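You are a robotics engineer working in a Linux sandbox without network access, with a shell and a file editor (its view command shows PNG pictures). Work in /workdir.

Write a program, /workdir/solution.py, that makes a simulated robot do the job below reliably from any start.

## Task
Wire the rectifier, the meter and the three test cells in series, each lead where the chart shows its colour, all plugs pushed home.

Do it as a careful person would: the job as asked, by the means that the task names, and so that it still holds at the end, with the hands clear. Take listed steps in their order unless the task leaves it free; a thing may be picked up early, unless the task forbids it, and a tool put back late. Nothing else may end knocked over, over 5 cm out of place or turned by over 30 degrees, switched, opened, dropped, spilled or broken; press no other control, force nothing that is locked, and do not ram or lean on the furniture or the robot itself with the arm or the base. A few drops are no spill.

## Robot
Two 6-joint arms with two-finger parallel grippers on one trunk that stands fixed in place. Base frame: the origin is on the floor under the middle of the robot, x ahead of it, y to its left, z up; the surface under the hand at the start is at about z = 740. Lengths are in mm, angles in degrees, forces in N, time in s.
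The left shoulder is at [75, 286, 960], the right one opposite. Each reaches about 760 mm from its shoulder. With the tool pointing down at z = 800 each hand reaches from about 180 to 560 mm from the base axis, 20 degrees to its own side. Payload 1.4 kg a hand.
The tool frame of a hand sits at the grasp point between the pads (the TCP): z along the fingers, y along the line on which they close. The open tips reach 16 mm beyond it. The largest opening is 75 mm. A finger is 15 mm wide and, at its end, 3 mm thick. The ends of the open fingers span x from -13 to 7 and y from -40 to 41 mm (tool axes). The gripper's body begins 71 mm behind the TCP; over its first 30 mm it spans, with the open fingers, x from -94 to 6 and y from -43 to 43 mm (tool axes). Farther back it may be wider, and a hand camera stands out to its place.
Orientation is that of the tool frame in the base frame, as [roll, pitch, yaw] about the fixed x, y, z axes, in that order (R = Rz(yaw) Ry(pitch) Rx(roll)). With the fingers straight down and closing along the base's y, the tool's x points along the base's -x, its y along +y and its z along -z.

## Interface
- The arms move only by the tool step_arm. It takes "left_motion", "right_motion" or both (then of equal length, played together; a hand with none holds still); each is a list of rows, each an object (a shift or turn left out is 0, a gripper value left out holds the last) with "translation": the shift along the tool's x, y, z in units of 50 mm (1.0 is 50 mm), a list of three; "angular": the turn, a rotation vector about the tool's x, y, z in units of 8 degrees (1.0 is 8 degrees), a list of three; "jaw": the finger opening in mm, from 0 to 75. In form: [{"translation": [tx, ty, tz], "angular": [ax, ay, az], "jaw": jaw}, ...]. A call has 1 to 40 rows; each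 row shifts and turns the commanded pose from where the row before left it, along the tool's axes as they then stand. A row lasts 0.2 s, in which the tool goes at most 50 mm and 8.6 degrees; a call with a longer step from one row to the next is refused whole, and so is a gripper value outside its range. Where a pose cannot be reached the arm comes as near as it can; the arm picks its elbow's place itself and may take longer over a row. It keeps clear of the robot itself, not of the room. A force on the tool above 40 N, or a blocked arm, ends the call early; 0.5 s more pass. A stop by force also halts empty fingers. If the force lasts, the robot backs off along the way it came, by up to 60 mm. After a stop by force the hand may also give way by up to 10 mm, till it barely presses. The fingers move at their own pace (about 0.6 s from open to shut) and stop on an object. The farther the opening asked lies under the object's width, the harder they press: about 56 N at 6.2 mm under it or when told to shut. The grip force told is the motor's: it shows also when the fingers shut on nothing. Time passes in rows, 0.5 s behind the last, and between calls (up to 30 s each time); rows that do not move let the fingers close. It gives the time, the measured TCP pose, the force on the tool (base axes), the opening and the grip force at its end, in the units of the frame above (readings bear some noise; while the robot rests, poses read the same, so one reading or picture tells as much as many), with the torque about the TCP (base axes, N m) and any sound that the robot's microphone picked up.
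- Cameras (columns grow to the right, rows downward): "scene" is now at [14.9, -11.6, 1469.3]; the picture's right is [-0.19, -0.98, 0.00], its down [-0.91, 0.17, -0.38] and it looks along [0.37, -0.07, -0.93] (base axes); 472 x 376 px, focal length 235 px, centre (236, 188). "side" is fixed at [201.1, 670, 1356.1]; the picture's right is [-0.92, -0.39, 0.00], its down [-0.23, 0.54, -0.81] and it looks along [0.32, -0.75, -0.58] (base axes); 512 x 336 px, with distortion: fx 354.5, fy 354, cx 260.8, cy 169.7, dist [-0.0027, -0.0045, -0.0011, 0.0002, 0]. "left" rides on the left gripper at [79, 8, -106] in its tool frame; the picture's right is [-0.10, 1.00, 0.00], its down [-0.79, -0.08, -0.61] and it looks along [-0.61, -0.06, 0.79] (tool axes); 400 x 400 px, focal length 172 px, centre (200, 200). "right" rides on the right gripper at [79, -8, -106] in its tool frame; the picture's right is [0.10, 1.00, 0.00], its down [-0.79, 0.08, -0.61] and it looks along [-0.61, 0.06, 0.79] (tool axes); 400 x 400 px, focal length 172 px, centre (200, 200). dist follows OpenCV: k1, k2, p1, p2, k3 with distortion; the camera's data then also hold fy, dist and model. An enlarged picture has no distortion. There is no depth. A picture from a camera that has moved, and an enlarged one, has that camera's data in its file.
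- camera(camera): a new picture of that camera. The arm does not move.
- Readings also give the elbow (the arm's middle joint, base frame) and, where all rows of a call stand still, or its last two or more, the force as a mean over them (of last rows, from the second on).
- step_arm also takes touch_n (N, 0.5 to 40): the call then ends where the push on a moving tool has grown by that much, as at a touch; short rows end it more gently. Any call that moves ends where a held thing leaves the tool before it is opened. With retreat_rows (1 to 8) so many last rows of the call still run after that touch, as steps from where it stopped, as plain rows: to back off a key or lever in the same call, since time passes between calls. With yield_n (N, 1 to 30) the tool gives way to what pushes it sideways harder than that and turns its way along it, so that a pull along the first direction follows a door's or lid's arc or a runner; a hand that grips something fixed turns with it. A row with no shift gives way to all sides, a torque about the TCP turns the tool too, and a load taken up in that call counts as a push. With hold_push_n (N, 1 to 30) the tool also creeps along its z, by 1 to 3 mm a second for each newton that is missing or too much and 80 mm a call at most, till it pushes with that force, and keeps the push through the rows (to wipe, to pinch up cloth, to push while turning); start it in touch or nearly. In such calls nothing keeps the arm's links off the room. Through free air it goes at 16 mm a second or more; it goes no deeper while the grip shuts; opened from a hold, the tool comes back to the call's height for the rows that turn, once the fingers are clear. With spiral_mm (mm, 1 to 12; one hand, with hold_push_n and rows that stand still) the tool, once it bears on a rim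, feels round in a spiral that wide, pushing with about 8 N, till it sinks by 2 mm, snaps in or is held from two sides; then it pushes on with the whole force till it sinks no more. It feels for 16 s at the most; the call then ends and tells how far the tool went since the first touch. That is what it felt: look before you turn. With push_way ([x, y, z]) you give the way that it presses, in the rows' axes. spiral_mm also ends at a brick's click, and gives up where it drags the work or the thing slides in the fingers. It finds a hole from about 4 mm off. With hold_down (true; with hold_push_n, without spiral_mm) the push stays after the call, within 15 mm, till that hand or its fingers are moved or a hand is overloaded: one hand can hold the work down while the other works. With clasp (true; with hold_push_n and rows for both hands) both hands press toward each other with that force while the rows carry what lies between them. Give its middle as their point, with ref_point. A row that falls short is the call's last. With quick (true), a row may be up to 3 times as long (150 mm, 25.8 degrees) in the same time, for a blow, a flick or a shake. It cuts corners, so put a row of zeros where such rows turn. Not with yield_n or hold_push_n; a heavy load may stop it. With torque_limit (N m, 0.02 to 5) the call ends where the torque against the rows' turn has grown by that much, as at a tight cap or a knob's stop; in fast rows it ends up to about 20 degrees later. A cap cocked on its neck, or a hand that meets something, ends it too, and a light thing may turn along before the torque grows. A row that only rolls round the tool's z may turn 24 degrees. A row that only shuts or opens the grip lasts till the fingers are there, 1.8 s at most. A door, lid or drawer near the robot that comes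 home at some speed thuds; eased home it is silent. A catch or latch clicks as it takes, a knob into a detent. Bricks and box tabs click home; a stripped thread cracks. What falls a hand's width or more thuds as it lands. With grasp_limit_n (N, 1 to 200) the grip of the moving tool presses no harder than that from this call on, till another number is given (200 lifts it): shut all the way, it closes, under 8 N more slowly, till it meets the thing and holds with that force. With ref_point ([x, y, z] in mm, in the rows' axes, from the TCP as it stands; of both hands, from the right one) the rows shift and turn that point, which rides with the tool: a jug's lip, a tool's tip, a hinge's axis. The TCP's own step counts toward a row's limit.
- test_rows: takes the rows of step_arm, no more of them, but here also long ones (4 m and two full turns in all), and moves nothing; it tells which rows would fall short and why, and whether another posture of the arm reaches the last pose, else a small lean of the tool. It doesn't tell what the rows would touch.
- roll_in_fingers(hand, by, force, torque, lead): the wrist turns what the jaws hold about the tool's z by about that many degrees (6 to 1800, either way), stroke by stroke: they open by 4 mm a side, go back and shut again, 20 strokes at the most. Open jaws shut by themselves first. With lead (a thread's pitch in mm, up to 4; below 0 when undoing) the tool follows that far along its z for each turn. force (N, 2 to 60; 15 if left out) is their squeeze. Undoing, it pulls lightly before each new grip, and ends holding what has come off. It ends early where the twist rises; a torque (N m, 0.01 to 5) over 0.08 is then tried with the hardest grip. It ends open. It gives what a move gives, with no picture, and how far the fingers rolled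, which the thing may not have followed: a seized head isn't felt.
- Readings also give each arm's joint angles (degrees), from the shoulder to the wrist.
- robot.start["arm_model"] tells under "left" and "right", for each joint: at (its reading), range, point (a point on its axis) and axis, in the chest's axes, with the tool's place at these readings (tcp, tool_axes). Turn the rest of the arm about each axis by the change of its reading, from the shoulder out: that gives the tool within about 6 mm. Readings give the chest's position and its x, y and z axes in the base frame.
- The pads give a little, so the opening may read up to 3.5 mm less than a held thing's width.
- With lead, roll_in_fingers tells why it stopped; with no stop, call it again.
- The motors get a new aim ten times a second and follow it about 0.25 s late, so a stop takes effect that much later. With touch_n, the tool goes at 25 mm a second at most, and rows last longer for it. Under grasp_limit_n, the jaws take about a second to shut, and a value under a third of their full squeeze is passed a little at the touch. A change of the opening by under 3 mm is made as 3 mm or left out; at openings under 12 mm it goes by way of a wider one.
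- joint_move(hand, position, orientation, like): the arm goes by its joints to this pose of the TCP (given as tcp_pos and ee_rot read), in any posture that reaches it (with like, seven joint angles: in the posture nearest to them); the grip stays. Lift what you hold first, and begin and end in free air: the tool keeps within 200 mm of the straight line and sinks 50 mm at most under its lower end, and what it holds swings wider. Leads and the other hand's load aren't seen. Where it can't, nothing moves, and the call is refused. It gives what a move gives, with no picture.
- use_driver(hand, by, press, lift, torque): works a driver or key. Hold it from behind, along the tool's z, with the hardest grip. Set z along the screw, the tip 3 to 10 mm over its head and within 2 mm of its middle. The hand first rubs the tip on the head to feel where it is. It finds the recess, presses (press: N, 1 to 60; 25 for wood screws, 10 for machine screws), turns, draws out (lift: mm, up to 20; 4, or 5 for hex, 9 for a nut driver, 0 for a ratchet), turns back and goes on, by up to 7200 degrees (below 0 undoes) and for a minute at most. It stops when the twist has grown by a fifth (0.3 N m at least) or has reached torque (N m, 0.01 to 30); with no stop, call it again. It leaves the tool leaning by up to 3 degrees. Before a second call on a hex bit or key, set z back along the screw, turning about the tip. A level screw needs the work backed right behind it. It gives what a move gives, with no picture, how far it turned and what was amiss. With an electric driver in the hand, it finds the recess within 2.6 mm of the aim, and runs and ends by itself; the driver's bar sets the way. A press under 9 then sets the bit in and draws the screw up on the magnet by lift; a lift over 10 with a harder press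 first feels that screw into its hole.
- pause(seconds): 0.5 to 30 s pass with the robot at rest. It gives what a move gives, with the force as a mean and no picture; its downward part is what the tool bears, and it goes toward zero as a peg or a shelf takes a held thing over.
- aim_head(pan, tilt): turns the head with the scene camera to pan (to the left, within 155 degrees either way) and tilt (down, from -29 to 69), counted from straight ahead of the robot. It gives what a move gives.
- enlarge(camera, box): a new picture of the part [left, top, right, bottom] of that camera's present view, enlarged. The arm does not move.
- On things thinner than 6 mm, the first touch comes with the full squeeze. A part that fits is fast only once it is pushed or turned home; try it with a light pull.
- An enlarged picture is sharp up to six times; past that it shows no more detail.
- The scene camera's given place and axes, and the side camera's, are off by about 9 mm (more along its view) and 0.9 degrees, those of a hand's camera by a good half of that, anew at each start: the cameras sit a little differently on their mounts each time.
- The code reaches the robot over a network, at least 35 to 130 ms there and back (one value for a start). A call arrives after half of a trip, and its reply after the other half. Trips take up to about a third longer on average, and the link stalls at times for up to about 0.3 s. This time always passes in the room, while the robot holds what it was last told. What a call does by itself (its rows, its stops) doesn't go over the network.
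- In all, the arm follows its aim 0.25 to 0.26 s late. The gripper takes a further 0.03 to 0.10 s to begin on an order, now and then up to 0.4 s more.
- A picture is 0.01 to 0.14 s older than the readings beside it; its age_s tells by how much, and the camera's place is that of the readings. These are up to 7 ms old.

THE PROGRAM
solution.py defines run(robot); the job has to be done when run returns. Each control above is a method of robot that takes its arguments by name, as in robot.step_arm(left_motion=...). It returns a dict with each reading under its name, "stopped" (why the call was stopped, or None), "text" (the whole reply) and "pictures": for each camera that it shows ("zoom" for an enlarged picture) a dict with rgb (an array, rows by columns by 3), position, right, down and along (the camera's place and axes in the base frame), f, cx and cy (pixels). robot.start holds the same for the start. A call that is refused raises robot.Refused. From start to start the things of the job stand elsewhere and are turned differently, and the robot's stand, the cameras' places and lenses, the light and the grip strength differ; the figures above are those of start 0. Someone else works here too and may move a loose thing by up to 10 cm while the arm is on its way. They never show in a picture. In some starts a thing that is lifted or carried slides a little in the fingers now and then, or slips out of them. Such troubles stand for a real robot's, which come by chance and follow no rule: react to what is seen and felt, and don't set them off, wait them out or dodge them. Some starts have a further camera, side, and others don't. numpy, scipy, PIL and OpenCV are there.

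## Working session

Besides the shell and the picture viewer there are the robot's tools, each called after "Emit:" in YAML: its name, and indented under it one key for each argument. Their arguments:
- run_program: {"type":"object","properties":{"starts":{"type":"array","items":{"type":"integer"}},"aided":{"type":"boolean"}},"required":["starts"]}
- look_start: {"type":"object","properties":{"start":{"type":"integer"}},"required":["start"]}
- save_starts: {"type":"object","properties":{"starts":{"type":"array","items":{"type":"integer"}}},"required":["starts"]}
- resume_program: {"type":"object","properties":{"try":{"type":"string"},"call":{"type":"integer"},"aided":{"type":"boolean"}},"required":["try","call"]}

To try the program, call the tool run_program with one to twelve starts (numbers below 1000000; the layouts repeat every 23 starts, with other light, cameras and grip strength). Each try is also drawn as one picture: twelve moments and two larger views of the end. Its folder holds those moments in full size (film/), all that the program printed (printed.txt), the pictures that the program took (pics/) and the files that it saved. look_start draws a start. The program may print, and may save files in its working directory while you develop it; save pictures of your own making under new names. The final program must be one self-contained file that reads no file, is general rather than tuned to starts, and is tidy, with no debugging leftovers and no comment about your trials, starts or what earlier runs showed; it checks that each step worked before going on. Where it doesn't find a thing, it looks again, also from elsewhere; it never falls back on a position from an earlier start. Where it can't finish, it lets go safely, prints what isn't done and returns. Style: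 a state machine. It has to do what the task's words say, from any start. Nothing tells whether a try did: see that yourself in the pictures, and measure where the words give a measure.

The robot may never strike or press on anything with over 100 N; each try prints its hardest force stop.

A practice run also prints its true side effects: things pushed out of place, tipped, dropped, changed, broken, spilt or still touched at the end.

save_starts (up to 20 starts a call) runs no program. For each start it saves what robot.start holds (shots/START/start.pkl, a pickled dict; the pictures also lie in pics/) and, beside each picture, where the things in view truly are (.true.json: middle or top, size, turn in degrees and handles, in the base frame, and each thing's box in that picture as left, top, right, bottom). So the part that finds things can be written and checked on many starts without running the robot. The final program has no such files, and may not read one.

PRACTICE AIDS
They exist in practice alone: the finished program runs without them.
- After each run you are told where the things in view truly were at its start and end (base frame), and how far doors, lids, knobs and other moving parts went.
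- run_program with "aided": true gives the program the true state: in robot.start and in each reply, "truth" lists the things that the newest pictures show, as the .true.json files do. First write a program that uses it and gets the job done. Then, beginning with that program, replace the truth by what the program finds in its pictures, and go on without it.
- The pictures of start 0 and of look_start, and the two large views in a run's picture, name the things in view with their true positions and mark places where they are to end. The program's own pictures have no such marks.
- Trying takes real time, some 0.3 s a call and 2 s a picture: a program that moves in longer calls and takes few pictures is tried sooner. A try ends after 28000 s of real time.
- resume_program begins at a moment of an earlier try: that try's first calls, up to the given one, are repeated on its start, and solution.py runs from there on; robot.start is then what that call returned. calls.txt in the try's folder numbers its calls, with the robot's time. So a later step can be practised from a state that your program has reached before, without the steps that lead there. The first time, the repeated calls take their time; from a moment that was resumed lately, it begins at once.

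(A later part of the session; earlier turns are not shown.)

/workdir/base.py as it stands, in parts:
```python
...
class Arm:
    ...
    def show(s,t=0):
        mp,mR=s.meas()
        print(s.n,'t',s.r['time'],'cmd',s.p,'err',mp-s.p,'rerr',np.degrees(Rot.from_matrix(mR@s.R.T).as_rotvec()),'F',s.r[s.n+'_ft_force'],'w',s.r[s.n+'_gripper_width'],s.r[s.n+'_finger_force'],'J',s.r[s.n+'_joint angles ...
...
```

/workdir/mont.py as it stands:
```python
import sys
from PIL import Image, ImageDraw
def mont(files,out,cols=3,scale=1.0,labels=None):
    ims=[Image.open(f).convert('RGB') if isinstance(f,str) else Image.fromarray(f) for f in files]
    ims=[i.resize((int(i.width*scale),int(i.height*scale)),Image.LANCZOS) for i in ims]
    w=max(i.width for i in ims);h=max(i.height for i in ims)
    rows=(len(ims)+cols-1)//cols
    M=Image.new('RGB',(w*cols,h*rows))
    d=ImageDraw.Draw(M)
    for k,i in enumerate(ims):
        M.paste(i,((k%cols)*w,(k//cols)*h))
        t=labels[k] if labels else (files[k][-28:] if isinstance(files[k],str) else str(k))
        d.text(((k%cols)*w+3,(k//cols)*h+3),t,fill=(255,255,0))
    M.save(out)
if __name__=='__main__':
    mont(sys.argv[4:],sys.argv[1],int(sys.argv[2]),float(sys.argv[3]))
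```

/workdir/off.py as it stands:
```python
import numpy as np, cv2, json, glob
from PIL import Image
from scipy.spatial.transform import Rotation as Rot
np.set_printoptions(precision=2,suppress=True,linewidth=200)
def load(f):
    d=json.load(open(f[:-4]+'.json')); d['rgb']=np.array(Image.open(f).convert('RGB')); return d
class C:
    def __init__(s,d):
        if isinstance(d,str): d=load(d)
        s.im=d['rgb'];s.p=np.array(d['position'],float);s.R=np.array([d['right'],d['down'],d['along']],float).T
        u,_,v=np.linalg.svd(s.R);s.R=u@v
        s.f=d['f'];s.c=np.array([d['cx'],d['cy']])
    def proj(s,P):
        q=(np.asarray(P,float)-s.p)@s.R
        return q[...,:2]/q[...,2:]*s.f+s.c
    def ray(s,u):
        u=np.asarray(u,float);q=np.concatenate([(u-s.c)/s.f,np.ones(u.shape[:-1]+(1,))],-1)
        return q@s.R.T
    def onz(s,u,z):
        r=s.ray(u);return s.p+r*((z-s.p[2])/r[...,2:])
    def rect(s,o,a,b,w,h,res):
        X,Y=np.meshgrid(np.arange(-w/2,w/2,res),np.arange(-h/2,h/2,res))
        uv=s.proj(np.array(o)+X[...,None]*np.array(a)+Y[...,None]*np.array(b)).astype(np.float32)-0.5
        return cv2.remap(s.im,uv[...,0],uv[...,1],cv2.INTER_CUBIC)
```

```bash
cd /workdir
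cat > t6.py <<'E'
import pickle,json
from off import *
from mont import mont
ims=[]
for s in range(100,112):
    log,am,T=pickle.load(open(f'runs/014_start{s}/log.pkl','rb'))
    c=C(log[4][3]);ims.append(c.rect([730,-80,1000],[0,-1,0],[0,0,-1],900,450,1.4))
mont(ims,'v/a.png',3,1)
E
python3 t6.py
```

```text
(no output)
```

View /workdir/v/a.png

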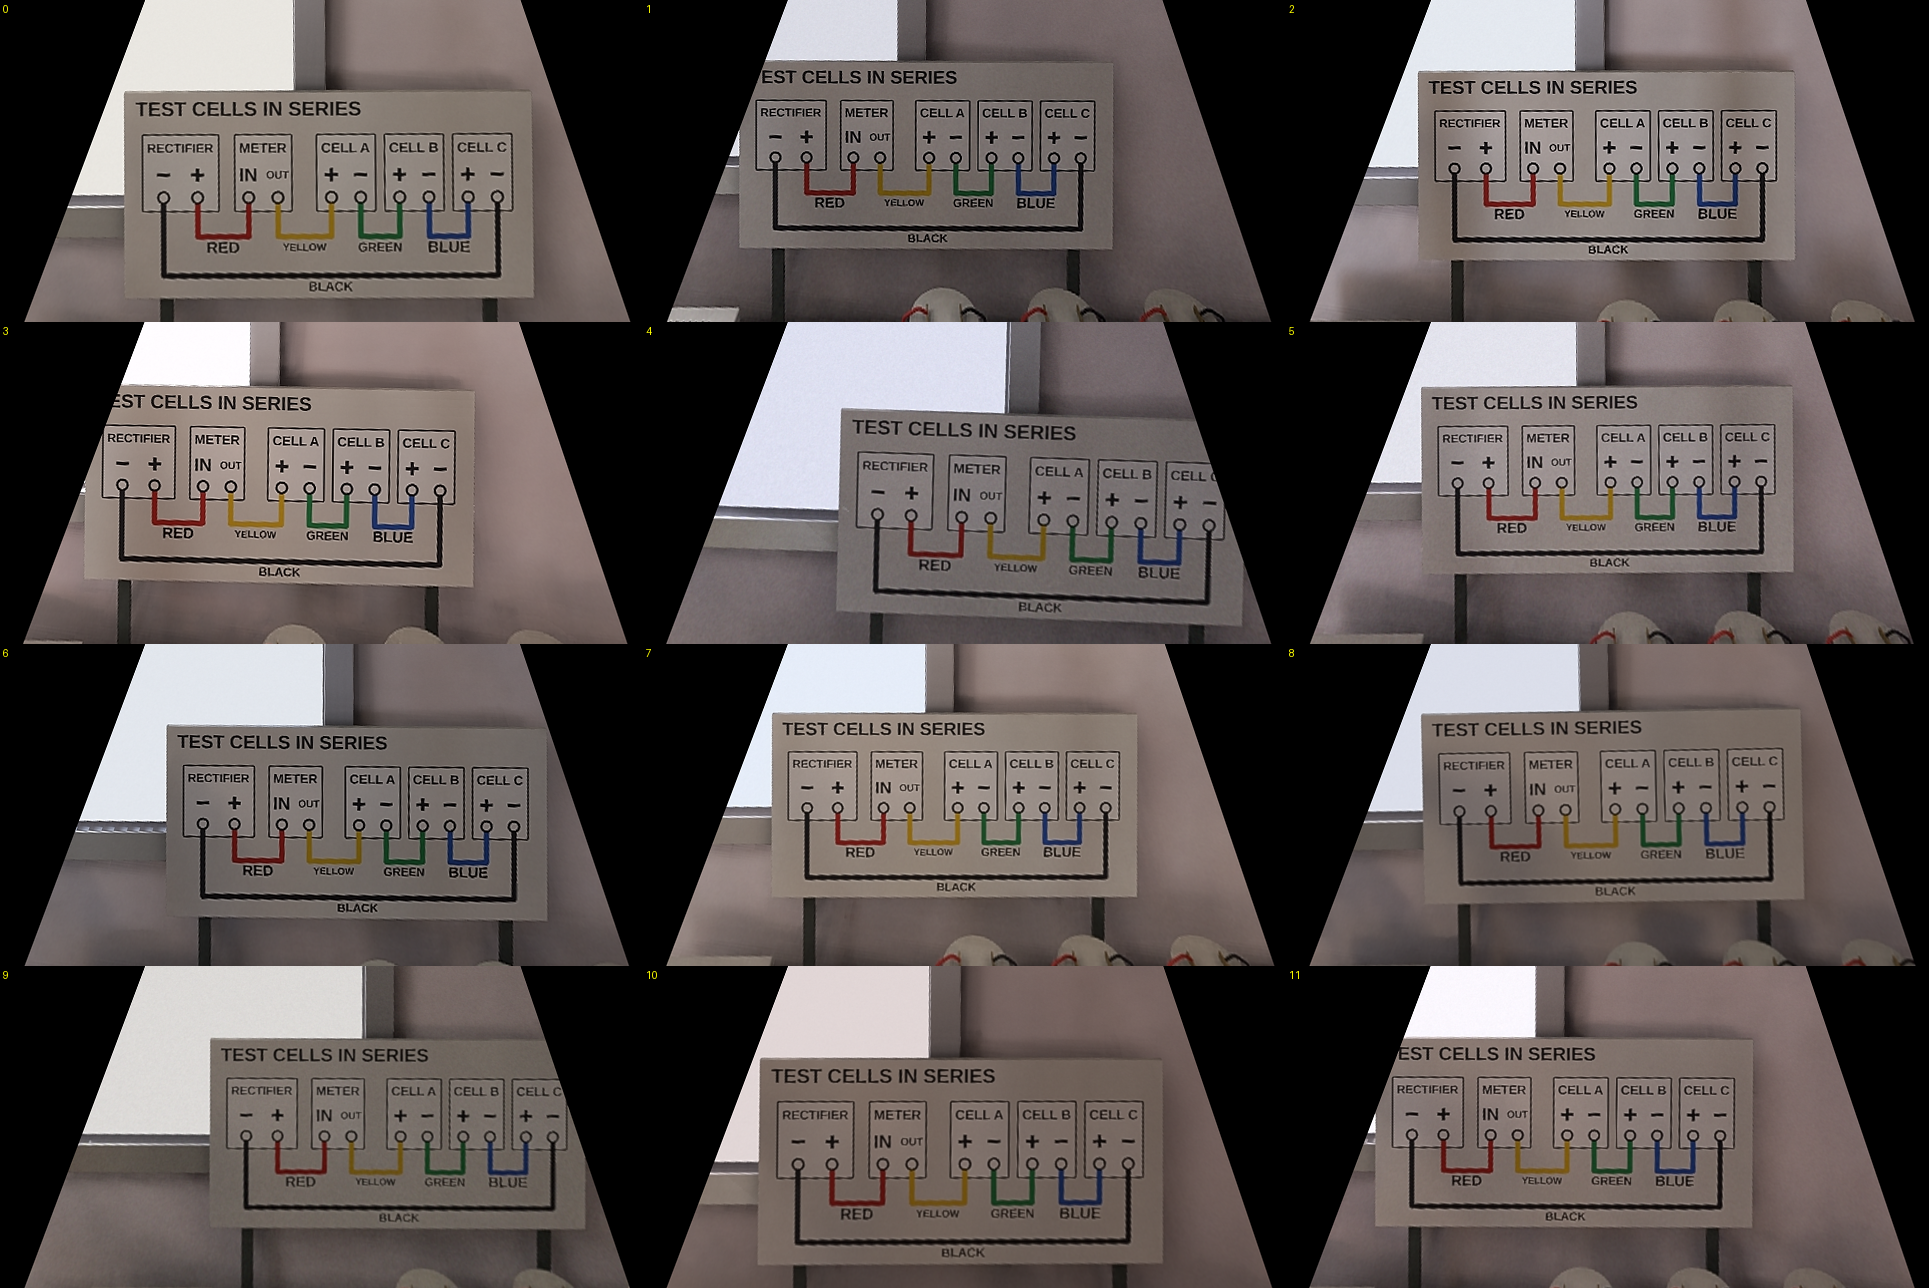

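```bash
mkdir -p /workdir/src && cd /workdir/src && cat > a_geometry.py <<'E'
"""Wires the rectifier, the meter and the three test cells in series, as the chart shows.

The head camera finds the sockets, reads the chart and surveys the leads. The hand cameras guide
each grasp and steer each pin into its hole. A plug counts as home once it has snapped in and is
seen in its socket. Lengths are in mm, angles in degrees and forces in N unless noted.
"""
import itertools
from dataclasses import dataclass, replace

import cv2
import numpy as np
from scipy.optimize import least_squares, linear_sum_assignment
from scipy.spatial.transform import Rotation

UP = np.array([0.0, 0.0, 1.0])
TABLE_Z = 740.0

# The sockets, from left to right: their names, the colour of their discs, their spacing.
SOCKET_NAMES = ("rectifier -", "rectifier +", "meter IN", "meter OUT", "cell A +", "cell A -",
                "cell B +", "cell B -", "cell C +", "cell C -")
SOCKET_DISCS = ("black", "red", "grey", "grey", "red", "black", "red", "black", "red", "black")
SOCKET_SPACING = np.array([0.0, 70, 175, 235, 345, 405, 485, 545, 625, 685])
SOCKET_Z = TABLE_Z + 40
DISC_RADIUS = 9.0
HOLE_RADIUS = 2.2

# A plug, measured back from the tip of its pin, and a short lead's U.
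COLOURS = ("red", "yellow", "green", "blue", "black")
BODY_FRONT, BODY_REAR, SLEEVE_END = 18.0, 56.0, 70.0
BODY_RADIUS = 6.35
LYING_HEIGHT = 5.7
HOME_DEPTH = 16.0
LEAD_WIDTH = 82.0

# One finger's outline as the hand camera sees it: tool x, distance from the pad's plane, tool z.
FINGER = np.array([[-35, 0.3, -30], [-12.8, 0, 9.5], [-5.2, 0, 16], [6, 0, 16.3], [6, 3.1, 16.3],
                   [6, 7.2, -8.4], [6, 18.1, -35]])


class Trouble(Exception):
    """A step did not work out."""


# ---------------------------------------------------------------------------------- geometry

def bearing(yaw):
    """The level unit vector at this angle from the base's x."""
    return np.array([np.cos(np.radians(yaw)), np.sin(np.radians(yaw)), 0.0])


def wrapped(angle):
    return (angle + 180.0) % 360.0 - 180.0


def unit(vectors):
    return vectors / np.linalg.norm(vectors, axis=-1, keepdims=True)


def orthonormal(columns):
    u, _, v = np.linalg.svd(np.array(columns, float).T)
    return u @ v


def tool_axes(yaw, tilt):
    """The tool's axes with the fingers pointing down and leaning by tilt toward yaw."""
    return Rotation.from_euler("ZY", [yaw, -tilt], degrees=True).as_matrix() @ np.diag([-1.0, 1, -1])


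@dataclass
class Pose:
    place: np.ndarray
    axes: np.ndarray

    def world(self, points):
        return self.place + np.asarray(points, float) @ self.axes.T

    def local(self, points):
        return (np.asarray(points, float) - self.place) @ self.axes

    def shifted(self, by):
        return Pose(self.place + by, self.axes)

    def turn_to(self, other):
        """The rotation vector (radians, own axes) that leads to the other pose."""
        return Rotation.from_matrix(self.axes.T @ other.axes).as_rotvec()

    @property
    def tilt(self):
        return np.degrees(np.arctan2(-self.axes[2, 0], -self.axes[2, 2]))


@dataclass
class Row:
    """The line of sockets: its left end, the way into the holes, and how it seems to slope."""
    start: np.ndarray
    yaw: float
    slope: float = 0.0

    @property
    def inward(self):
        return bearing(self.yaw)

    @property
    def rightward(self):
        return bearing(self.yaw - 90)

    def point(self, along, depth=0.0, z=None):
        """The point so far to the right of the first socket and so far behind the panels."""
        point = self.start + along * (self.rightward + self.slope * UP) + depth * self.inward
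        return point if z is None else np.array([point[0], point[1], z])

    def measure(self, points):
        """The reverse of point: (along, depth)."""
        offset = np.asarray(points, float) - self.start
        return offset @ self.rightward, offset @ self.inward

    def holes(self):
        return np.array([self.point(along) for along in SOCKET_SPACING])


@dataclass
class Plug:
    """A plug that lies level."""
    colour: str
    middle: np.ndarray
    yaw: float
    score: float = 0.0

    def point(self, behind_tip):
        return self.middle + ((BODY_FRONT + BODY_REAR) / 2 - behind_tip) * bearing(self.yaw)


@dataclass
class Grip:
    """How a plug sits in a hand: its tip in tool axes, and the tool tilt at which it is level."""
    colour: str
    tip: np.ndarray
    tilt: float
    roll: float = 0.0

    @property
    def frame(self):
        """The plug's own axes (forward, left, up) in the tool's, placed at the tip."""
        return Pose(self.tip, tool_axes(0, self.tilt).T)


def plug_rings(roll):
    """Points round a plug in its own axes: of the six-sided body, the sleeve and the cord's end."""
    def ring(behind_tip, radius, corners):
        angles = np.radians(roll + np.arange(corners) * 360 / corners)
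        return np.c_[np.full(corners, -behind_tip), radius * np.cos(angles), radius * np.sin(angles)]
    return (np.vstack([ring(BODY_FRONT, BODY_RADIUS, 6), ring(BODY_REAR, BODY_RADIUS, 6)]),
            np.vstack([ring(BODY_REAR, 4.4, 12), ring(SLEEVE_END, 3.0, 12)]),
            np.vstack([ring(SLEEVE_END, 3.6, 12), ring(SLEEVE_END + 6, 4.5, 12)]))


E
cat > b_vision.py <<'E'
# ---------------------------------------------------------------------------------- pictures

class View:
    """A picture, the camera that took it, and which of its pixels are not hidden by the hand."""

    def __init__(self, picture):
        self.rgb = np.asarray(picture["rgb"], np.float32)
        self.camera = Pose(np.array(picture["position"], float),
                           orthonormal([picture["right"], picture["down"], picture["along"]]))
        self.focal = picture["f"]
        self.centre = np.array([picture["cx"], picture["cy"]]) - 0.5
        self.clear = np.ones(self.rgb.shape[:2], np.float32)
        self.tool = None

    def pixel(self, points):
        local = self.camera.local(points)
        return local[..., :2] / np.maximum(local[..., 2:], 1.0) * self.focal + self.centre

    def hide(self, outline, margin):
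        """Marks a polygon, widened by so many pixels, as hidden."""
        corners = [np.int32(np.round(outline))]
        cv2.fillPoly(self.clear, corners, 0)
        cv2.polylines(self.clear, corners, True, 0, max(1, int(round(2 * margin))))

    def box(self, points):
        """The part of the picture, of the picture's own shape, that holds these points."""
        pixels = self.pixel(points) + 0.5
        size = np.array(self.rgb.shape[1::-1], float)
        half = size / 2 * np.clip((np.ptp(pixels, axis=0) / size).max(), 1 / 6, 1)
        middle = np.clip((pixels.min(0) + pixels.max(0)) / 2, half, size - half)
        return [int(round(edge)) for edge in (*(middle - half), *(middle + half))]


class Sheet:
    """A flat piece of the world, redrawn true to scale from pictures of one camera."""

    def __init__(self, views, middle, across, down, size, step):
        self.eye, self.step = views[0].camera.place, step
        self.middle, self.span = np.asarray(middle, float), np.array([across, down])
        half = np.ceil(np.asarray(size) / 2 / step).astype(int)
        self.centre = half.astype(float)
        grid = self.place(np.stack(np.meshgrid(np.arange(2 * half[0] + 1), np.arange(2 * half[1] + 1)), -1))
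        self.rgb = np.zeros(grid.shape, np.float32)
        self.clear = np.zeros(grid.shape[:2], np.float32)
        for view in views:
            where = view.pixel(grid).astype(np.float32)
            rgb = cv2.remap(view.rgb, where, None, cv2.INTER_LINEAR, borderMode=cv2.BORDER_REPLICATE)
            clear = cv2.remap(view.clear, where, None, cv2.INTER_LINEAR) > 0.99
            both = clear & (self.clear > 0)
            if both.sum() > 200:
                rgb *= np.median((self.rgb[both] + 4) / (rgb[both] + 4), axis=0)
            fresh = self.clear == 0
            self.rgb[fresh], self.clear[fresh] = rgb[fresh], clear[fresh]

    def place(self, cells):
        return self.middle + (np.asarray(cells) - self.centre) @ self.span * self.step

    def cell(self, points):
        """Where on the sheet the camera sees these points."""
        normal = np.cross(*self.span)
        rays = np.asarray(points, float) - self.eye
        met = self.eye + rays * ((self.middle - self.eye) @ normal / (rays @ normal))[..., None]
        return (met - self.middle) @ self.span.T / self.step + self.centre


def blurred(image, sigma):
    return cv2.GaussianBlur(image, (0, 0), sigma)


def disc(radius):
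    size = 2 * int(round(radius)) + 1
    return cv2.getStructuringElement(cv2.MORPH_ELLIPSE, (size, size))


def tint(rgb, colour):
    """Rises by about one from the surroundings to a thing of this colour."""
    red, green, blue = np.moveaxis(np.log(rgb + 8), -1, 0)
    if colour == "grey":
        return (red - blue) / 0.6
    if colour == "black":
        brightest = np.maximum(np.maximum(red, green), blue)
        vividness = brightest - np.minimum(np.minimum(red, green), blue)
        return -brightest / 0.6 - 3 * np.clip(vividness - 0.5, 0, 0.5)
    excess = {"red": lambda: red - green - 0.40,
              "yellow": lambda: np.minimum(red, green) - blue - 0.34,
              "green": lambda: green - np.maximum(red, blue) - 0.12,
              "blue": lambda: blue - np.maximum(red, green) - 0.10}[colour]()
    return np.clip(excess / 0.45, 0, 1)


def stain(sheet, colour):
    """Between 0 and 1: how much each cell looks like a plug or cord of this colour."""
    image = tint(blurred(sheet.rgb, 0.7), colour)
    if colour == "black":
        around = cv2.morphologyEx(image, cv2.MORPH_OPEN, disc(11 / sheet.step))
        vivid = sum(tint(sheet.rgb, other) for other in COLOURS if other != colour)
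        image = np.clip(image - around - 0.25 - 2 * vivid, 0, 1)
    return image * sheet.clear


def edges(sheet, colour, sigma):
    """The slopes (across, down) toward this colour, of about unit size at any clear edge."""
    cells = sigma / sheet.step
    image = blurred(tint(blurred(sheet.rgb, 0.7), colour), cells)
    slopes = np.stack(np.gradient(image)[::-1]) * (cells / 0.4)
    clear = cv2.erode(sheet.clear, disc(cells))
    return (slopes / np.sqrt((slopes ** 2).sum(0) + 0.4 ** 2) * clear).astype(np.float32)


def ring_contrast(image, clear, inner, outer, scale, spokes=24):
    """For each cell as a middle: how much the inner circle exceeds the outer, and the share seen."""
    total, seen = np.zeros_like(image), np.zeros_like(image)
    both = np.dstack([image, clear])
    for angle in np.arange(spokes) * 2 * np.pi / spokes:
        near, far = (cv2.warpAffine(both, np.array([[1, 0, -r * np.cos(angle)], [0, 1, -r * np.sin(angle)]]),
                                    image.shape[::-1]) for r in (inner, outer))
        visible = near[..., 1] * far[..., 1]
        step = near[..., 0] - far[..., 0]
        total += visible * step / (np.abs(step) + scale)
        seen += visible
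    return total / spokes, seen / spokes


def disc_scores(sheet, colour, blur):
    """How well a socket's disc of this colour fits round each cell, and the share of its rim seen."""
    image = blurred(tint(sheet.rgb, colour), blur / sheet.step)
    return ring_contrast(image, sheet.clear, (DISC_RADIUS - 1.3 * blur) / sheet.step,
                         (DISC_RADIUS + 1.3 * blur) / sheet.step, 0.3, 24 if blur > 0.6 else 48)


def peak(image, around=None, reach=0):
    """The highest value (within reach of a cell, if given) and where it lies, between the cells."""
    low = np.zeros(2, int)
    if around is not None:
        low = np.clip(np.round(around - reach).astype(int), 0, np.array(image.shape[::-1]) - 1)
        image = image[low[1]:low[1] + int(2 * reach) + 1, low[0]:low[0] + int(2 * reach) + 1]
    row, column = np.unravel_index(np.argmax(image), image.shape)
    cell = np.array([column, row], float)
    for k, (line, at) in enumerate(((image[row], column), (image[:, column], row))):
        if 0 < at < len(line) - 1:
            bend = 2 * line[at] - line[at - 1] - line[at + 1]
            cell[k] += (line[at + 1] - line[at - 1]) / (2 * bend + 1e-9)
    return float(image[row, column]), cell + low


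def match_row(scores, offsets, scales, slopes):
    """Slides a row of marks, each with its own scores, over a sheet. Gives the best mean and cells."""
    height, width = scores[0].shape
    pad = int(np.abs(offsets).max() * max(scales)) + 2
    padded = [np.pad(cv2.dilate(score, disc(2)), pad) for score in scores]
    best = (-np.inf, None)
    for scale, slope in itertools.product(scales, slopes):
        shifts = np.round(np.outer(offsets * scale, [1, slope])).astype(int)
        total = sum(score[pad + y:pad + y + height, pad + x:pad + x + width]
                    for score, (x, y) in zip(padded, shifts))
        value, cell = peak(total)
        if value / len(scores) > best[0]:
            best = (value / len(scores), cell + shifts)
    return best


# ---------------------------------------------------------------------------------- finding things

def find_row(views, guess, about, depths, size, least):
    """Finds the sockets near a guessed row, starting from the place so far along it.

    Gives the row as this camera sees it, or None unless at least so many sockets show.
    """
    best = (0.0,)
    for depth in depths:
        sheet = Sheet(views, guess.point(about, depth), guess.rightward, -UP, size, 1.0)
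        by_colour = {colour: disc_scores(sheet, colour, 1.0)[0] for colour in set(SOCKET_DISCS)}
        scores = [np.maximum(by_colour[colour] - 0.2, 0) for colour in SOCKET_DISCS]
        value, cells = match_row(scores, SOCKET_SPACING - about, np.arange(0.91, 1.095, 0.015),
                                 np.arange(-0.12, 0.125, 0.015))
        if value > best[0]:
            best = (value, sheet, scores, cells)
    if best[0] == 0:
        return None
    _, sheet, scores, cells = best
    marks = [peak(score, cell, 6) for score, cell in zip(scores, cells)]
    found = [k for k, (value, _) in enumerate(marks) if value > 0.22]
    if len(found) < least:
        return None
    rays = unit(sheet.place([marks[k][1] for k in found]) - sheet.eye)

    def misfit(x):
        offsets = Row(x[:3], x[3], x[4]).holes()[found] - sheet.eye
        return np.r_[np.cross(rays, offsets).ravel(), 0.03 * (x[3] - guess.yaw)]

    fit = least_squares(misfit, np.r_[guess.start, guess.yaw, 0.0], loss="soft_l1", f_scale=0.5)
    misses = np.linalg.norm(fit.fun[:-1].reshape(-1, 3), axis=1)
    log("row", found, np.array([m[0] for m in marks]), fit.x, misses)  # dev
    return Row(fit.x[:3], fit.x[3], fit.x[4]) if (misses < 2.5).sum() >= least else None


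def read_wiring(view, row):
    """Reads the chart behind the row: for each colour the two sockets it joins, or None."""
    middle = SOCKET_SPACING[-1] / 2
    sheet = Sheet([view], row.point(middle, 190, TABLE_Z + 270), row.rightward, -UP, (760, 320), 1.2)
    light = blurred(np.log(sheet.rgb.max(axis=2) + 8), 0.7)
    inside = ring_contrast(light, sheet.clear, 2.0, 5.7, 0.15)[0]
    outside = -ring_contrast(light, sheet.clear, 5.7, 9.0, 0.15)[0]
    rings = np.maximum(np.minimum(inside, outside), 0)
    value, cells = match_row([rings] * len(SOCKET_NAMES), (SOCKET_SPACING - middle) / sheet.step,
                             np.arange(0.54, 0.76, 0.007), np.arange(-0.08, 0.085, 0.01))
    paper = np.median(cv2.getRectSubPix(sheet.rgb, (200, 100), tuple(cells.mean(axis=0))), axis=(0, 1))
    fits = np.zeros((len(cells), len(COLOURS)))
    for k, cell in enumerate(cells):
        patch = cv2.getRectSubPix(sheet.rgb, (15, 9), tuple(cell + [0, 33 / sheet.step])).mean(axis=0)
        line = patch[np.argmin(patch.min(axis=1))] * 150 / paper
        fits[k, :-1] = [tint(line, colour) for colour in COLOURS[:-1]]
        fits[k, -1] = np.clip(2 - line.max() / 60, 0, 1) * (1 - fits[k].max())
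    _, slots = linear_sum_assignment(np.repeat(fits, 2, axis=1), maximize=True)
    log("chart", value, fits[np.arange(len(cells)), slots // 2], np.sort(fits, 1)[:, -2].max(), slots // 2)  # dev
    if value < 0.2 or fits[np.arange(len(cells)), slots // 2].min() < 0.3:
        return None
    return {colour: tuple(int(k) for k in np.flatnonzero(slots // 2 == n)) for n, colour in enumerate(COLOURS)}


def outline_scores(sheet, slopes, frame, roll, reach):
    """How well the outline of a plug with these axes fits, for each shift on the sheet within reach."""
    shapes = [sheet.cell(frame.world(points)) for points in plug_rings(roll)]
    low = np.floor(np.vstack(shapes).min(axis=0)).astype(int) - 3
    size = np.ceil(np.vstack(shapes).max(axis=0)).astype(int) + 4 - low
    plug, cord = np.zeros(size[::-1], np.uint8), np.zeros(size[::-1], np.uint8)
    for image, shape in zip((plug, plug, cord), shapes):
        hull = cv2.convexHull(np.int32(np.round((shape - low + 0.5) * 4 - 0.5)))
        fine = cv2.fillConvexPoly(np.zeros(4 * size[::-1], np.uint8), hull, 255)
        np.maximum(image, cv2.resize(fine, tuple(size), interpolation=cv2.INTER_AREA), out=image)
    normals = np.stack(np.gradient(plug.astype(np.float32))[::-1]) * (cord == 0)
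    reach = np.round(np.asarray(reach) / sheet.step).astype(int)
    window = np.array([[1, 0, reach[0] - low[0]], [0, 1, reach[1] - low[1]]], float)
    total = sum(cv2.matchTemplate(cv2.warpAffine(slope, window, tuple(size + 2 * reach)), normal, cv2.TM_CCORR)
                for slope, normal in zip(slopes, normals))
    shifts = np.stack(np.meshgrid(*(np.arange(-n, n + 1) * sheet.step for n in reach)), -1)
    return total / np.hypot(*normals).sum(), shifts


def fit_plug(sheet, slopes, guess, reach, turn, pull=0.0):
    """The level plug that fits best within reach and turn of a guess; pull favours the guess."""
    best = replace(guess, score=-np.inf)
    for yaws in (np.arange(-turn, turn + 1, 6.0), np.arange(-3, 4, 1.5)):
        around = best
        for yaw in around.yaw + yaws:
            frame = Pose(replace(around, yaw=yaw).point(0), np.c_[bearing(yaw), bearing(yaw + 90), UP])
            scores, shifts = outline_scores(sheet, slopes, frame, 0, (reach, reach))
            away = np.linalg.norm(around.middle - guess.middle + shifts @ sheet.span, axis=-1)
            score, cell = peak(scores - pull * (away + abs(wrapped(yaw - guess.yaw))))
            if score > best.score:
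                shift = shifts[0, 0] + cell * sheet.step
                best = Plug(guess.colour, around.middle + shift @ sheet.span, wrapped(yaw), score)
        reach = 3
    return best


def find_plugs(sheet, colour, allowed):
    """All plugs of a colour that lie on the allowed cells of a sheet, the surest first."""
    filled = cv2.morphologyEx(stain(sheet, colour), cv2.MORPH_CLOSE, disc(2.5 / sheet.step))
    bulk = blurred(cv2.erode(filled, disc(3 / sheet.step)), 5 / sheet.step) * allowed
    slopes = edges(sheet, colour, 1.0)
    plugs = []
    for _ in range(8):
        value, cell = peak(bulk)
        if value < 0.03:
            break
        cv2.circle(bulk, tuple(np.int32(cell)), int(15 / sheet.step), 0, -1)
        plugs.append(fit_plug(sheet, slopes, Plug(colour, sheet.place(cell), 0.0), 14, 177))
    distinct = []
    for plug in sorted(plugs, key=lambda plug: -plug.score):
        if all(np.linalg.norm(plug.middle - other.middle) > 10 for other in distinct):
            distinct.append(plug)
    return distinct


def finger_outlines(opening, points=FINGER):
    return [(points + [0, opening / 2, 0]) * [1, side, 1] for side in (1, -1)]


def find_camera_shift(shots):
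    """How far a hand camera sits from its given place (tool axes), from (view, opening) pairs."""
    counts = (8, 4, 4, 3, 12, 10)
    points = np.vstack([np.linspace(a, b, n + 2)[1:-1] for a, b, n in zip(FINGER, FINGER[1:], counts)])
    ahead = points + 0.1 * np.repeat(unit(np.diff(FINGER, axis=0)), counts, axis=0)
    best = np.zeros(3)
    for spacing, steps, width in ((2.0, 9, 1.6), (0.8, 3, 0.7), (0.3, 3, 0.4)):
        shifts = best + spacing * np.array(list(itertools.product(range(-steps, steps + 1), repeat=3)))
        scores = np.zeros(len(shifts))
        for view, opening in shots:
            light = blurred(np.log(view.rgb.max(axis=2) + 8), 1.0)
            for side, here, there in zip((1, -1), finger_outlines(opening, points), finger_outlines(opening, ahead)):
                pixels = view.pixel(view.tool.world(here - shifts[:, None]))
                along = unit(view.pixel(view.tool.world(there - shifts[:, None])) - pixels)
                outward = along[..., ::-1] * [side, -side] * width * view.focal / 140
                outer, inner = (cv2.remap(light, np.float32(pixels + sign * outward), None, cv2.INTER_LINEAR,
                                          borderMode=cv2.BORDER_REPLICATE) for sign in (1, -1))
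                scores += np.tanh((outer - inner) / 0.5).mean(axis=1) / (2 * len(shots))
        best = shifts[np.argmax(scores)]
    log("camera", best, scores.max())  # dev
    return best if scores.max() > 0.2 else None


def fit_grip(view, grip, reach, turn):
    """Refits a held plug, within so much of a slide and a turn. Gives the grip and its score."""
    best = (-np.inf, grip)
    forward, left, up = (view.tool.axes @ grip.frame.axes).T
    sheet = Sheet([view], view.tool.world(grip.tip) - 10 * up, left, -up, (40, 50 + 2 * reach), 0.2)
    slopes = edges(sheet, grip.colour, 0.35)
    for tilts in (np.arange(-turn, turn + 1, 2.0), np.arange(-1.5, 2, 0.75)):
        around = best[1]
        for tilt, roll in itertools.product(around.tilt + tilts, (0, 30)):
            trial = replace(around, tilt=tilt, roll=roll)
            pinch = np.array([-38.0, 0, 0])
            trial.tip = trial.tip + around.frame.world(pinch) - trial.frame.world(pinch)
            frame = Pose(view.tool.world(trial.tip), view.tool.axes @ trial.frame.axes)
            scores, shifts = outline_scores(sheet, slopes, frame, roll, (2, reach))
            score, cell = peak(scores - 0.002 * (np.linalg.norm(shifts, axis=-1) + abs(tilt - grip.tilt)))
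            if score > best[0]:
                shift = (shifts[0, 0] + cell * sheet.step) @ sheet.span
                best = (score, replace(trial, tip=trial.tip + shift @ view.tool.axes))
        reach = 1.5
    return best[1], best[0]


def find_hole(view, grip, guess, yaw, colour, reach):
    """Finds a socket's hole, seen past the held plug, within reach of a guess. None if it is hidden."""
    for points in plug_rings(grip.roll):
        pixels = view.pixel(view.tool.world(grip.frame.world(points)))
        view.hide(cv2.convexHull(np.float32(pixels))[:, 0], 0.5 * view.focal / 155)
    size = 2 * (reach + DISC_RADIUS + 2)
    sheet = Sheet([view], guess, bearing(yaw - 90), -UP, (size, size), 0.2)
    rim, rim_seen = disc_scores(sheet, colour, 0.45)
    light = blurred(np.log(sheet.rgb.max(axis=2) + 8), 0.25 / sheet.step)
    hole, hole_seen = ring_contrast(-light, sheet.clear, (HOLE_RADIUS - 0.5) / sheet.step,
                                    (HOLE_RADIUS + 0.45) / sheet.step, 0.3)
    score, cell = peak(rim - 0.3 * rim_seen + 0.3 * (hole - 0.3 * hole_seen), sheet.centre, reach / sheet.step)
    snap("hole", sheet, [(cell, DISC_RADIUS / sheet.step), (cell, HOLE_RADIUS / sheet.step), (sheet.cell(view.tool.world(grip.tip)), 2)], "%.3f" % score)  # dev
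    return sheet.place(cell) if score > 0.03 else None


E
cd /workdir && cat > dev.py <<'E'
# ---- dev helpers
import pickle, time, os
np.set_printoptions(precision=2, suppress=True, linewidth=220)
LOG=[None]; SNAPS=[]
def fmt(a):
    if isinstance(a,(float,np.floating)): return '%.2f'%a
    return str(a)
def log(*a):
    if LOG[0] is not False: print(*[fmt(x) for x in a],file=LOG[0])
def snap(tag,sheet,circles=(),text='',polys=()):
    im=np.clip(sheet.rgb,0,255);im=(255*(im/max(60,np.percentile(im,99.5))).clip(0,1)**.8).astype(np.uint8).copy()
    im[sheet.clear==0]=im[sheet.clear==0]*0.6+np.array([40,0,40])
    k=240/max(im.shape[:2]) if max(im.shape[:2])<500 else 1
    im=cv2.resize(im,None,fx=k,fy=k)
    for c,r in circles: cv2.circle(im,tuple(np.int32(((np.asarray(c)+.5)*k-.5)*16)),int(r*k*16),(0,255,255),1,cv2.LINE_AA,4)
    for p in polys: cv2.polylines(im,[cv2.convexHull(np.int32(((p+.5)*k-.5)*16))],True,(0,255,255),1,cv2.LINE_AA,4)
    cv2.putText(im,'%d %s %s'%(len(SNAPS),tag,text),(2,12),0,.4,(255,255,0),1)
    SNAPS.append((tag,im))
def plug_polys(sheet,plug):
    f=Pose(plug.point(0),np.c_[bearing(plug.yaw),bearing(plug.yaw+90),UP])
    return [sheet.cell(f.world(p)) for p in plug_rings(0)[:2]]
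E
cat > t7.py <<'E'
exec(open('src/a_geometry.py').read()+open('src/b_vision.py').read()+open('dev.py').read())
from mont import mont
import glob,sys
for d in sorted(glob.glob('runs/014_*'))+sorted(glob.glob('runs/012_*')):
    L,am,T=pickle.load(open(d+'/log.pkl','rb'));t=time.time()
    views=[View(L[i][3]) for i in (1,2,3)]
    print(d)
    row=find_row(views,Row(np.array([520.,260,SOCKET_Z]),0.),342,(-70,0,70),(1150,200),8);t1=time.time()
    w=read_wiring(View(L[4][3]),row);print(w,'%.1f %.1f'%(t1-t,time.time()-t1))
E
python3 t7.py
```

```text
runs/014_start100
row [0, 1, 2, 3, 4, 5, 6, 7, 8, 9] [0.62 0.5  0.34 0.35 0.5  0.61 0.5  0.59 0.5  0.59] [487.95 275.13 778.5   -0.29   0.01] [0.04 0.02 0.08 0.04 0.07 0.08 0.06 0.05 0.03 0.09]
chart 0.83 [1.   1.   1.   1.   1.   0.91 0.9  1.   1.   1.  ] 0.06 [4 0 0 1 1 2 2 3 3 4]
{'red': (1, 2), 'yellow': (3, 4), 'green': (5, 6), 'blue': (7, 8), 'black': (0, 9)} 1.8 0.6
runs/014_start101
row [0, 1, 2, 3, 4, 5, 6, 7, 8, 9] [0.61 0.5  0.31 0.33 0.5  0.59 0.5  0.6  0.5  0.62] [547.04 330.72 788.83  -0.11  -0.  ] [0.06 0.01 0.12 0.05 0.06 0.07 0.13 0.05 0.06 0.06]
chart 0.89 [1.   1.   1.   1.   1.   0.95 0.89 1.   1.   1.  ] 0.06 [4 0 0 1 1 2 2 3 3 4]
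{'red': (1, 2), 'yellow': (3, 4), 'green': (5, 6), 'blue': (7, 8), 'black': (0, 9)} 1.9 0.7
runs/014_start102
row [0, 1, 2, 3, 4, 5, 6, 7, 8, 9] [0.64 0.48 0.42 0.43 0.47 0.62 0.48 0.61 0.46 0.6 ] [542.   280.35 776.54  -0.2    0.  ] [0.1  0.03 0.08 0.12 0.1  0.07 0.07 0.09 0.03 0.02]
chart 0.89 [1.   1.   1.   1.   1.   0.84 0.83 1.   1.   1.  ] 0.10 [4 0 0 1 1 2 2 3 3 4]
{'red': (1, 2), 'yellow': (3, 4), 'green': (5, 6), 'blue': (7, 8), 'black': (0, 9)} 1.9 0.6
runs/014_start103
row [0, 1, 2, 3, 4, 5, 6, 7, 8, 9] [0.64 0.5  0.4  0.42 0.5  0.62 0.5  0.63 0.5  0.63] [522.91 340.59 800.47  -0.72  -0.01] [0.07 0.05 0.13 0.09 0.03 0.12 0.1  0.16 0.07 0.02]
chart 0.89 [1.   1.   1.   1.   1.   0.83 0.83 1.   1.   1.  ] 0.10 [4 0 0 1 1 2 2 3 3 4]
{'red': (1, 2), 'yellow': (3, 4), 'green': (5, 6), 'blue': (7, 8), 'black': (0, 9)} 1.7 0.5
runs/014_start104
row [0, 1, 2, 3, 4, 5, 6, 7, 8, 9] [0.58 0.44 0.3  0.33 0.47 0.58 0.46 0.56 0.46 0.57] [499.04 197.53 782.64  -0.73  -0.02] [0.1  0.01 0.05 0.21 0.09 0.04 0.09 0.03 0.04 0.06]
chart 0.81 [1.   1.   1.   1.   1.   0.83 0.78 1.   1.   1.  ] 0.14 [4 0 0 1 1 2 2 3 3 4]
{'red': (1, 2), 'yellow': (3, 4), 'green': (5, 6), 'blue': (7, 8), 'black': (0, 9)} 1.4 0.5
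runs/014_start105
row [0, 1, 2, 3, 4, 5, 6, 7, 8, 9] [0.64 0.51 0.36 0.38 0.5  0.61 0.5  0.61 0.49 0.61] [549.5  276.89 780.36  -0.01   0.01] [0.09 0.03 0.15 0.06 0.09 0.02 0.13 0.11 0.03 0.03]
chart 0.84 [1.   1.   1.   1.   1.   0.82 0.84 1.   1.   1.  ] 0.10 [4 0 0 1 1 2 2 3 3 4]
{'red': (1, 2), 'yellow': (3, 4), 'green': (5, 6), 'blue': (7, 8), 'black': (0, 9)} 1.9 0.6
runs/014_start106
row [0, 1, 2, 3, 4, 5, 6, 7, 8, 9] [0.64 0.48 0.42 0.43 0.49 0.63 0.49 0.61 0.48 0.62] [536.71 236.61 766.99  -0.68   0.  ] [0.05 0.04 0.1  0.09 0.01 0.08 0.06 0.06 0.01 0.05]
chart 0.88 [1.   1.   1.   1.   1.   0.95 0.92 1.   1.   1.  ] 0.05 [4 0 0 1 1 2 2 3 3 4]
{'red': (1, 2), 'yellow': (3, 4), 'green': (5, 6), 'blue': (7, 8), 'black': (0, 9)} 1.4 0.4
runs/014_start107
row [0, 1, 2, 3, 4, 5, 6, 7, 8, 9] [0.63 0.51 0.36 0.37 0.51 0.61 0.5  0.6  0.5  0.6 ] [558.31 290.49 771.48   0.24  -0.  ] [0.03 0.04 0.11 0.05 0.04 0.06 0.07 0.11 0.04 0.04]
chart 0.83 [1.   1.   1.   1.   1.   0.86 0.82 1.   1.   1.  ] 0.11 [4 0 0 1 1 2 2 3 3 4]
{'red': (1, 2), 'yellow': (3, 4), 'green': (5, 6), 'blue': (7, 8), 'black': (0, 9)} 1.8 0.6
runs/014_start108
row [0, 1, 2, 3, 4, 5, 6, 7, 8, 9] [0.59 0.43 0.37 0.4  0.45 0.58 0.44 0.58 0.44 0.57] [538.2  269.87 778.58  -0.45   0.02] [0.09 0.05 0.22 0.11 0.07 0.06 0.14 0.11 0.01 0.11]
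chart 0.79 [1.   1.   1.   1.   1.   0.91 0.89 1.   1.   1.  ] 0.07 [4 0 0 1 1 2 2 3 3 4]
{'red': (1, 2), 'yellow': (3, 4), 'green': (5, 6), 'blue': (7, 8), 'black': (0, 9)} 1.7 0.5
runs/014_start109
row [0, 1, 2, 3, 4, 5, 6, 7, 8, 9] [0.61 0.49 0.34 0.34 0.48 0.58 0.47 0.57 0.48 0.57] [542.73 178.65 775.12  -0.16  -0.  ] [0.04 0.07 0.1  0.09 0.13 0.06 0.13 0.07 0.05 0.09]
chart 0.78 [1.   1.   1.   1.   1.   0.98 0.98 1.   1.   1.  ] 0.01 [4 0 0 1 1 2 2 3 3 4]
{'red': (1, 2), 'yellow': (3, 4), 'green': (5, 6), 'blue': (7, 8), 'black': (0, 9)} 2.0 0.6
runs/014_start110
row [0, 1, 2, 3, 4, 5, 6, 7, 8, 9] [0.57 0.48 0.26 0.3  0.49 0.56 0.49 0.56 0.48 0.56] [487.22 286.81 778.31   0.61  -0.01] [0.09 0.04 0.2  0.17 0.09 0.08 0.09 0.02 0.03 0.09]
chart 0.79 [1.   1.   1.   1.   1.   0.91 0.93 1.   1.   1.  ] 0.06 [4 0 0 1 1 2 2 3 3 4]
{'red': (1, 2), 'yellow': (3, 4), 'green': (5, 6), 'blue': (7, 8), 'black': (0, 9)} 1.9 0.6
runs/014_start111
row [0, 1, 2, 3, 4, 5, 6, 7, 8, 9] [0.62 0.5  0.33 0.34 0.5  0.61 0.5  0.59 0.5  0.59] [540.15 337.55 778.41  -0.01  -0.  ] [0.07 0.03 0.07 0.14 0.03 0.05 0.1  0.07 0.   0.06]
chart 0.82 [1.   1.   1.   1.   1.   0.89 0.89 1.   1.   1.  ] 0.07 [4 0 0 1 1 2 2 3 3 4]
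{'red': (1, 2), 'yellow': (3, 4), 'green': (5, 6), 'blue': (7, 8), 'black': (0, 9)} 1.8 0.6
runs/012_start17
row [0, 1, 2, 3, 4, 5, 6, 7, 8, 9] [0.62 0.46 0.43 0.44 0.45 0.59 0.45 0.58 0.45 0.58] [536.99 197.77 787.51   0.15  -0.  ] [0.09 0.06 0.2  0.06 0.07 0.1  0.1  0.05 0.02 0.03]
chart 0.77 [1.   1.   1.   1.   1.   0.85 0.75 1.   1.   1.  ] 0.18 [4 0 0 1 1 2 2 3 3 4]
{'red': (1, 2), 'yellow': (3, 4), 'green': (5, 6), 'blue': (7, 8), 'black': (0, 9)} 1.8 0.6
runs/012_start20
row [0, 1, 2, 3, 4, 5, 6, 7, 8, 9] [0.64 0.49 0.44 0.45 0.49 0.62 0.48 0.6  0.48 0.61] [534.04 191.08 790.18   0.06  -0.01] [0.07 0.04 0.08 0.06 0.05 0.07 0.06 0.06 0.04 0.03]
chart 0.87 [1.   1.   1.   1.   1.   0.87 0.87 1.   1.   1.  ] 0.09 [4 0 0 1 1 2 2 3 3 4]
{'red': (1, 2), 'yellow': (3, 4), 'green': (5, 6), 'blue': (7, 8), 'black': (0, 9)} 1.5 0.5
runs/012_start22
row [0, 1, 2, 3, 4, 5, 6, 7, 8, 9] [0.63 0.51 0.4  0.4  0.51 0.61 0.5  0.61 0.51 0.61] [491.84 352.94 774.68   0.01  -0.02] [0.03 0.06 0.08 0.04 0.06 0.06 0.06 0.1  0.04 0.11]
chart 0.86 [1.   1.   1.   1.   1.   0.97 0.89 1.   1.   1.  ] 0.06 [4 0 0 1 1 2 2 3 3 4]
{'red': (1, 2), 'yellow': (3, 4), 'green': (5, 6), 'blue': (7, 8), 'black': (0, 9)} 1.9 0.5
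runs/012_start3
row [0, 1, 2, 3, 4, 5, 6, 7, 8, 9] [0.65 0.5  0.42 0.43 0.51 0.62 0.51 0.61 0.5  0.62] [552.85 238.83 777.31   0.17   0.  ] [0.04 0.02 0.07 0.08 0.1  0.06 0.07 0.09 0.07 0.06]
chart 0.87 [1.   1.   1.   1.   1.   0.9  0.92 1.   1.   1.  ] 0.06 [4 0 0 1 1 2 2 3 3 4]
{'red': (1, 2), 'yellow': (3, 4), 'green': (5, 6), 'blue': (7, 8), 'black': (0, 9)} 2.0 0.5
runs/012_start5
row [0, 1, 2, 3, 4, 5, 6, 7, 8, 9] [0.61 0.49 0.43 0.44 0.48 0.59 0.47 0.57 0.47 0.57] [532.58 247.92 773.1    1.05  -0.01] [0.07 0.04 0.16 0.14 0.09 0.1  0.08 0.1  0.01 0.05]
chart 0.81 [1.   1.   1.   1.   1.   0.86 0.92 1.   1.   1.  ] 0.08 [4 0 0 1 1 2 2 3 3 4]
{'red': (1, 2), 'yellow': (3, 4), 'green': (5, 6), 'blue': (7, 8), 'black': (0, 9)} 1.8 0.6
runs/012_start9
row [0, 1, 2, 3, 4, 5, 6, 7, 8, 9] [0.63 0.5  0.37 0.37 0.5  0.61 0.5  0.6  0.5  0.59] [542.03 325.04 770.08   0.06   0.  ] [0.02 0.04 0.11 0.15 0.09 0.01 0.08 0.07 0.06 0.07]
chart 0.80 [1.   1.   1.   1.   1.   0.88 0.84 1.   1.   1.  ] 0.10 [4 0 0 1 1 2 2 3 3 4]
{'red': (1, 2), 'yellow': (3, 4), 'green': (5, 6), 'blue': (7, 8), 'black': (0, 9)} 2.1 0.5
```

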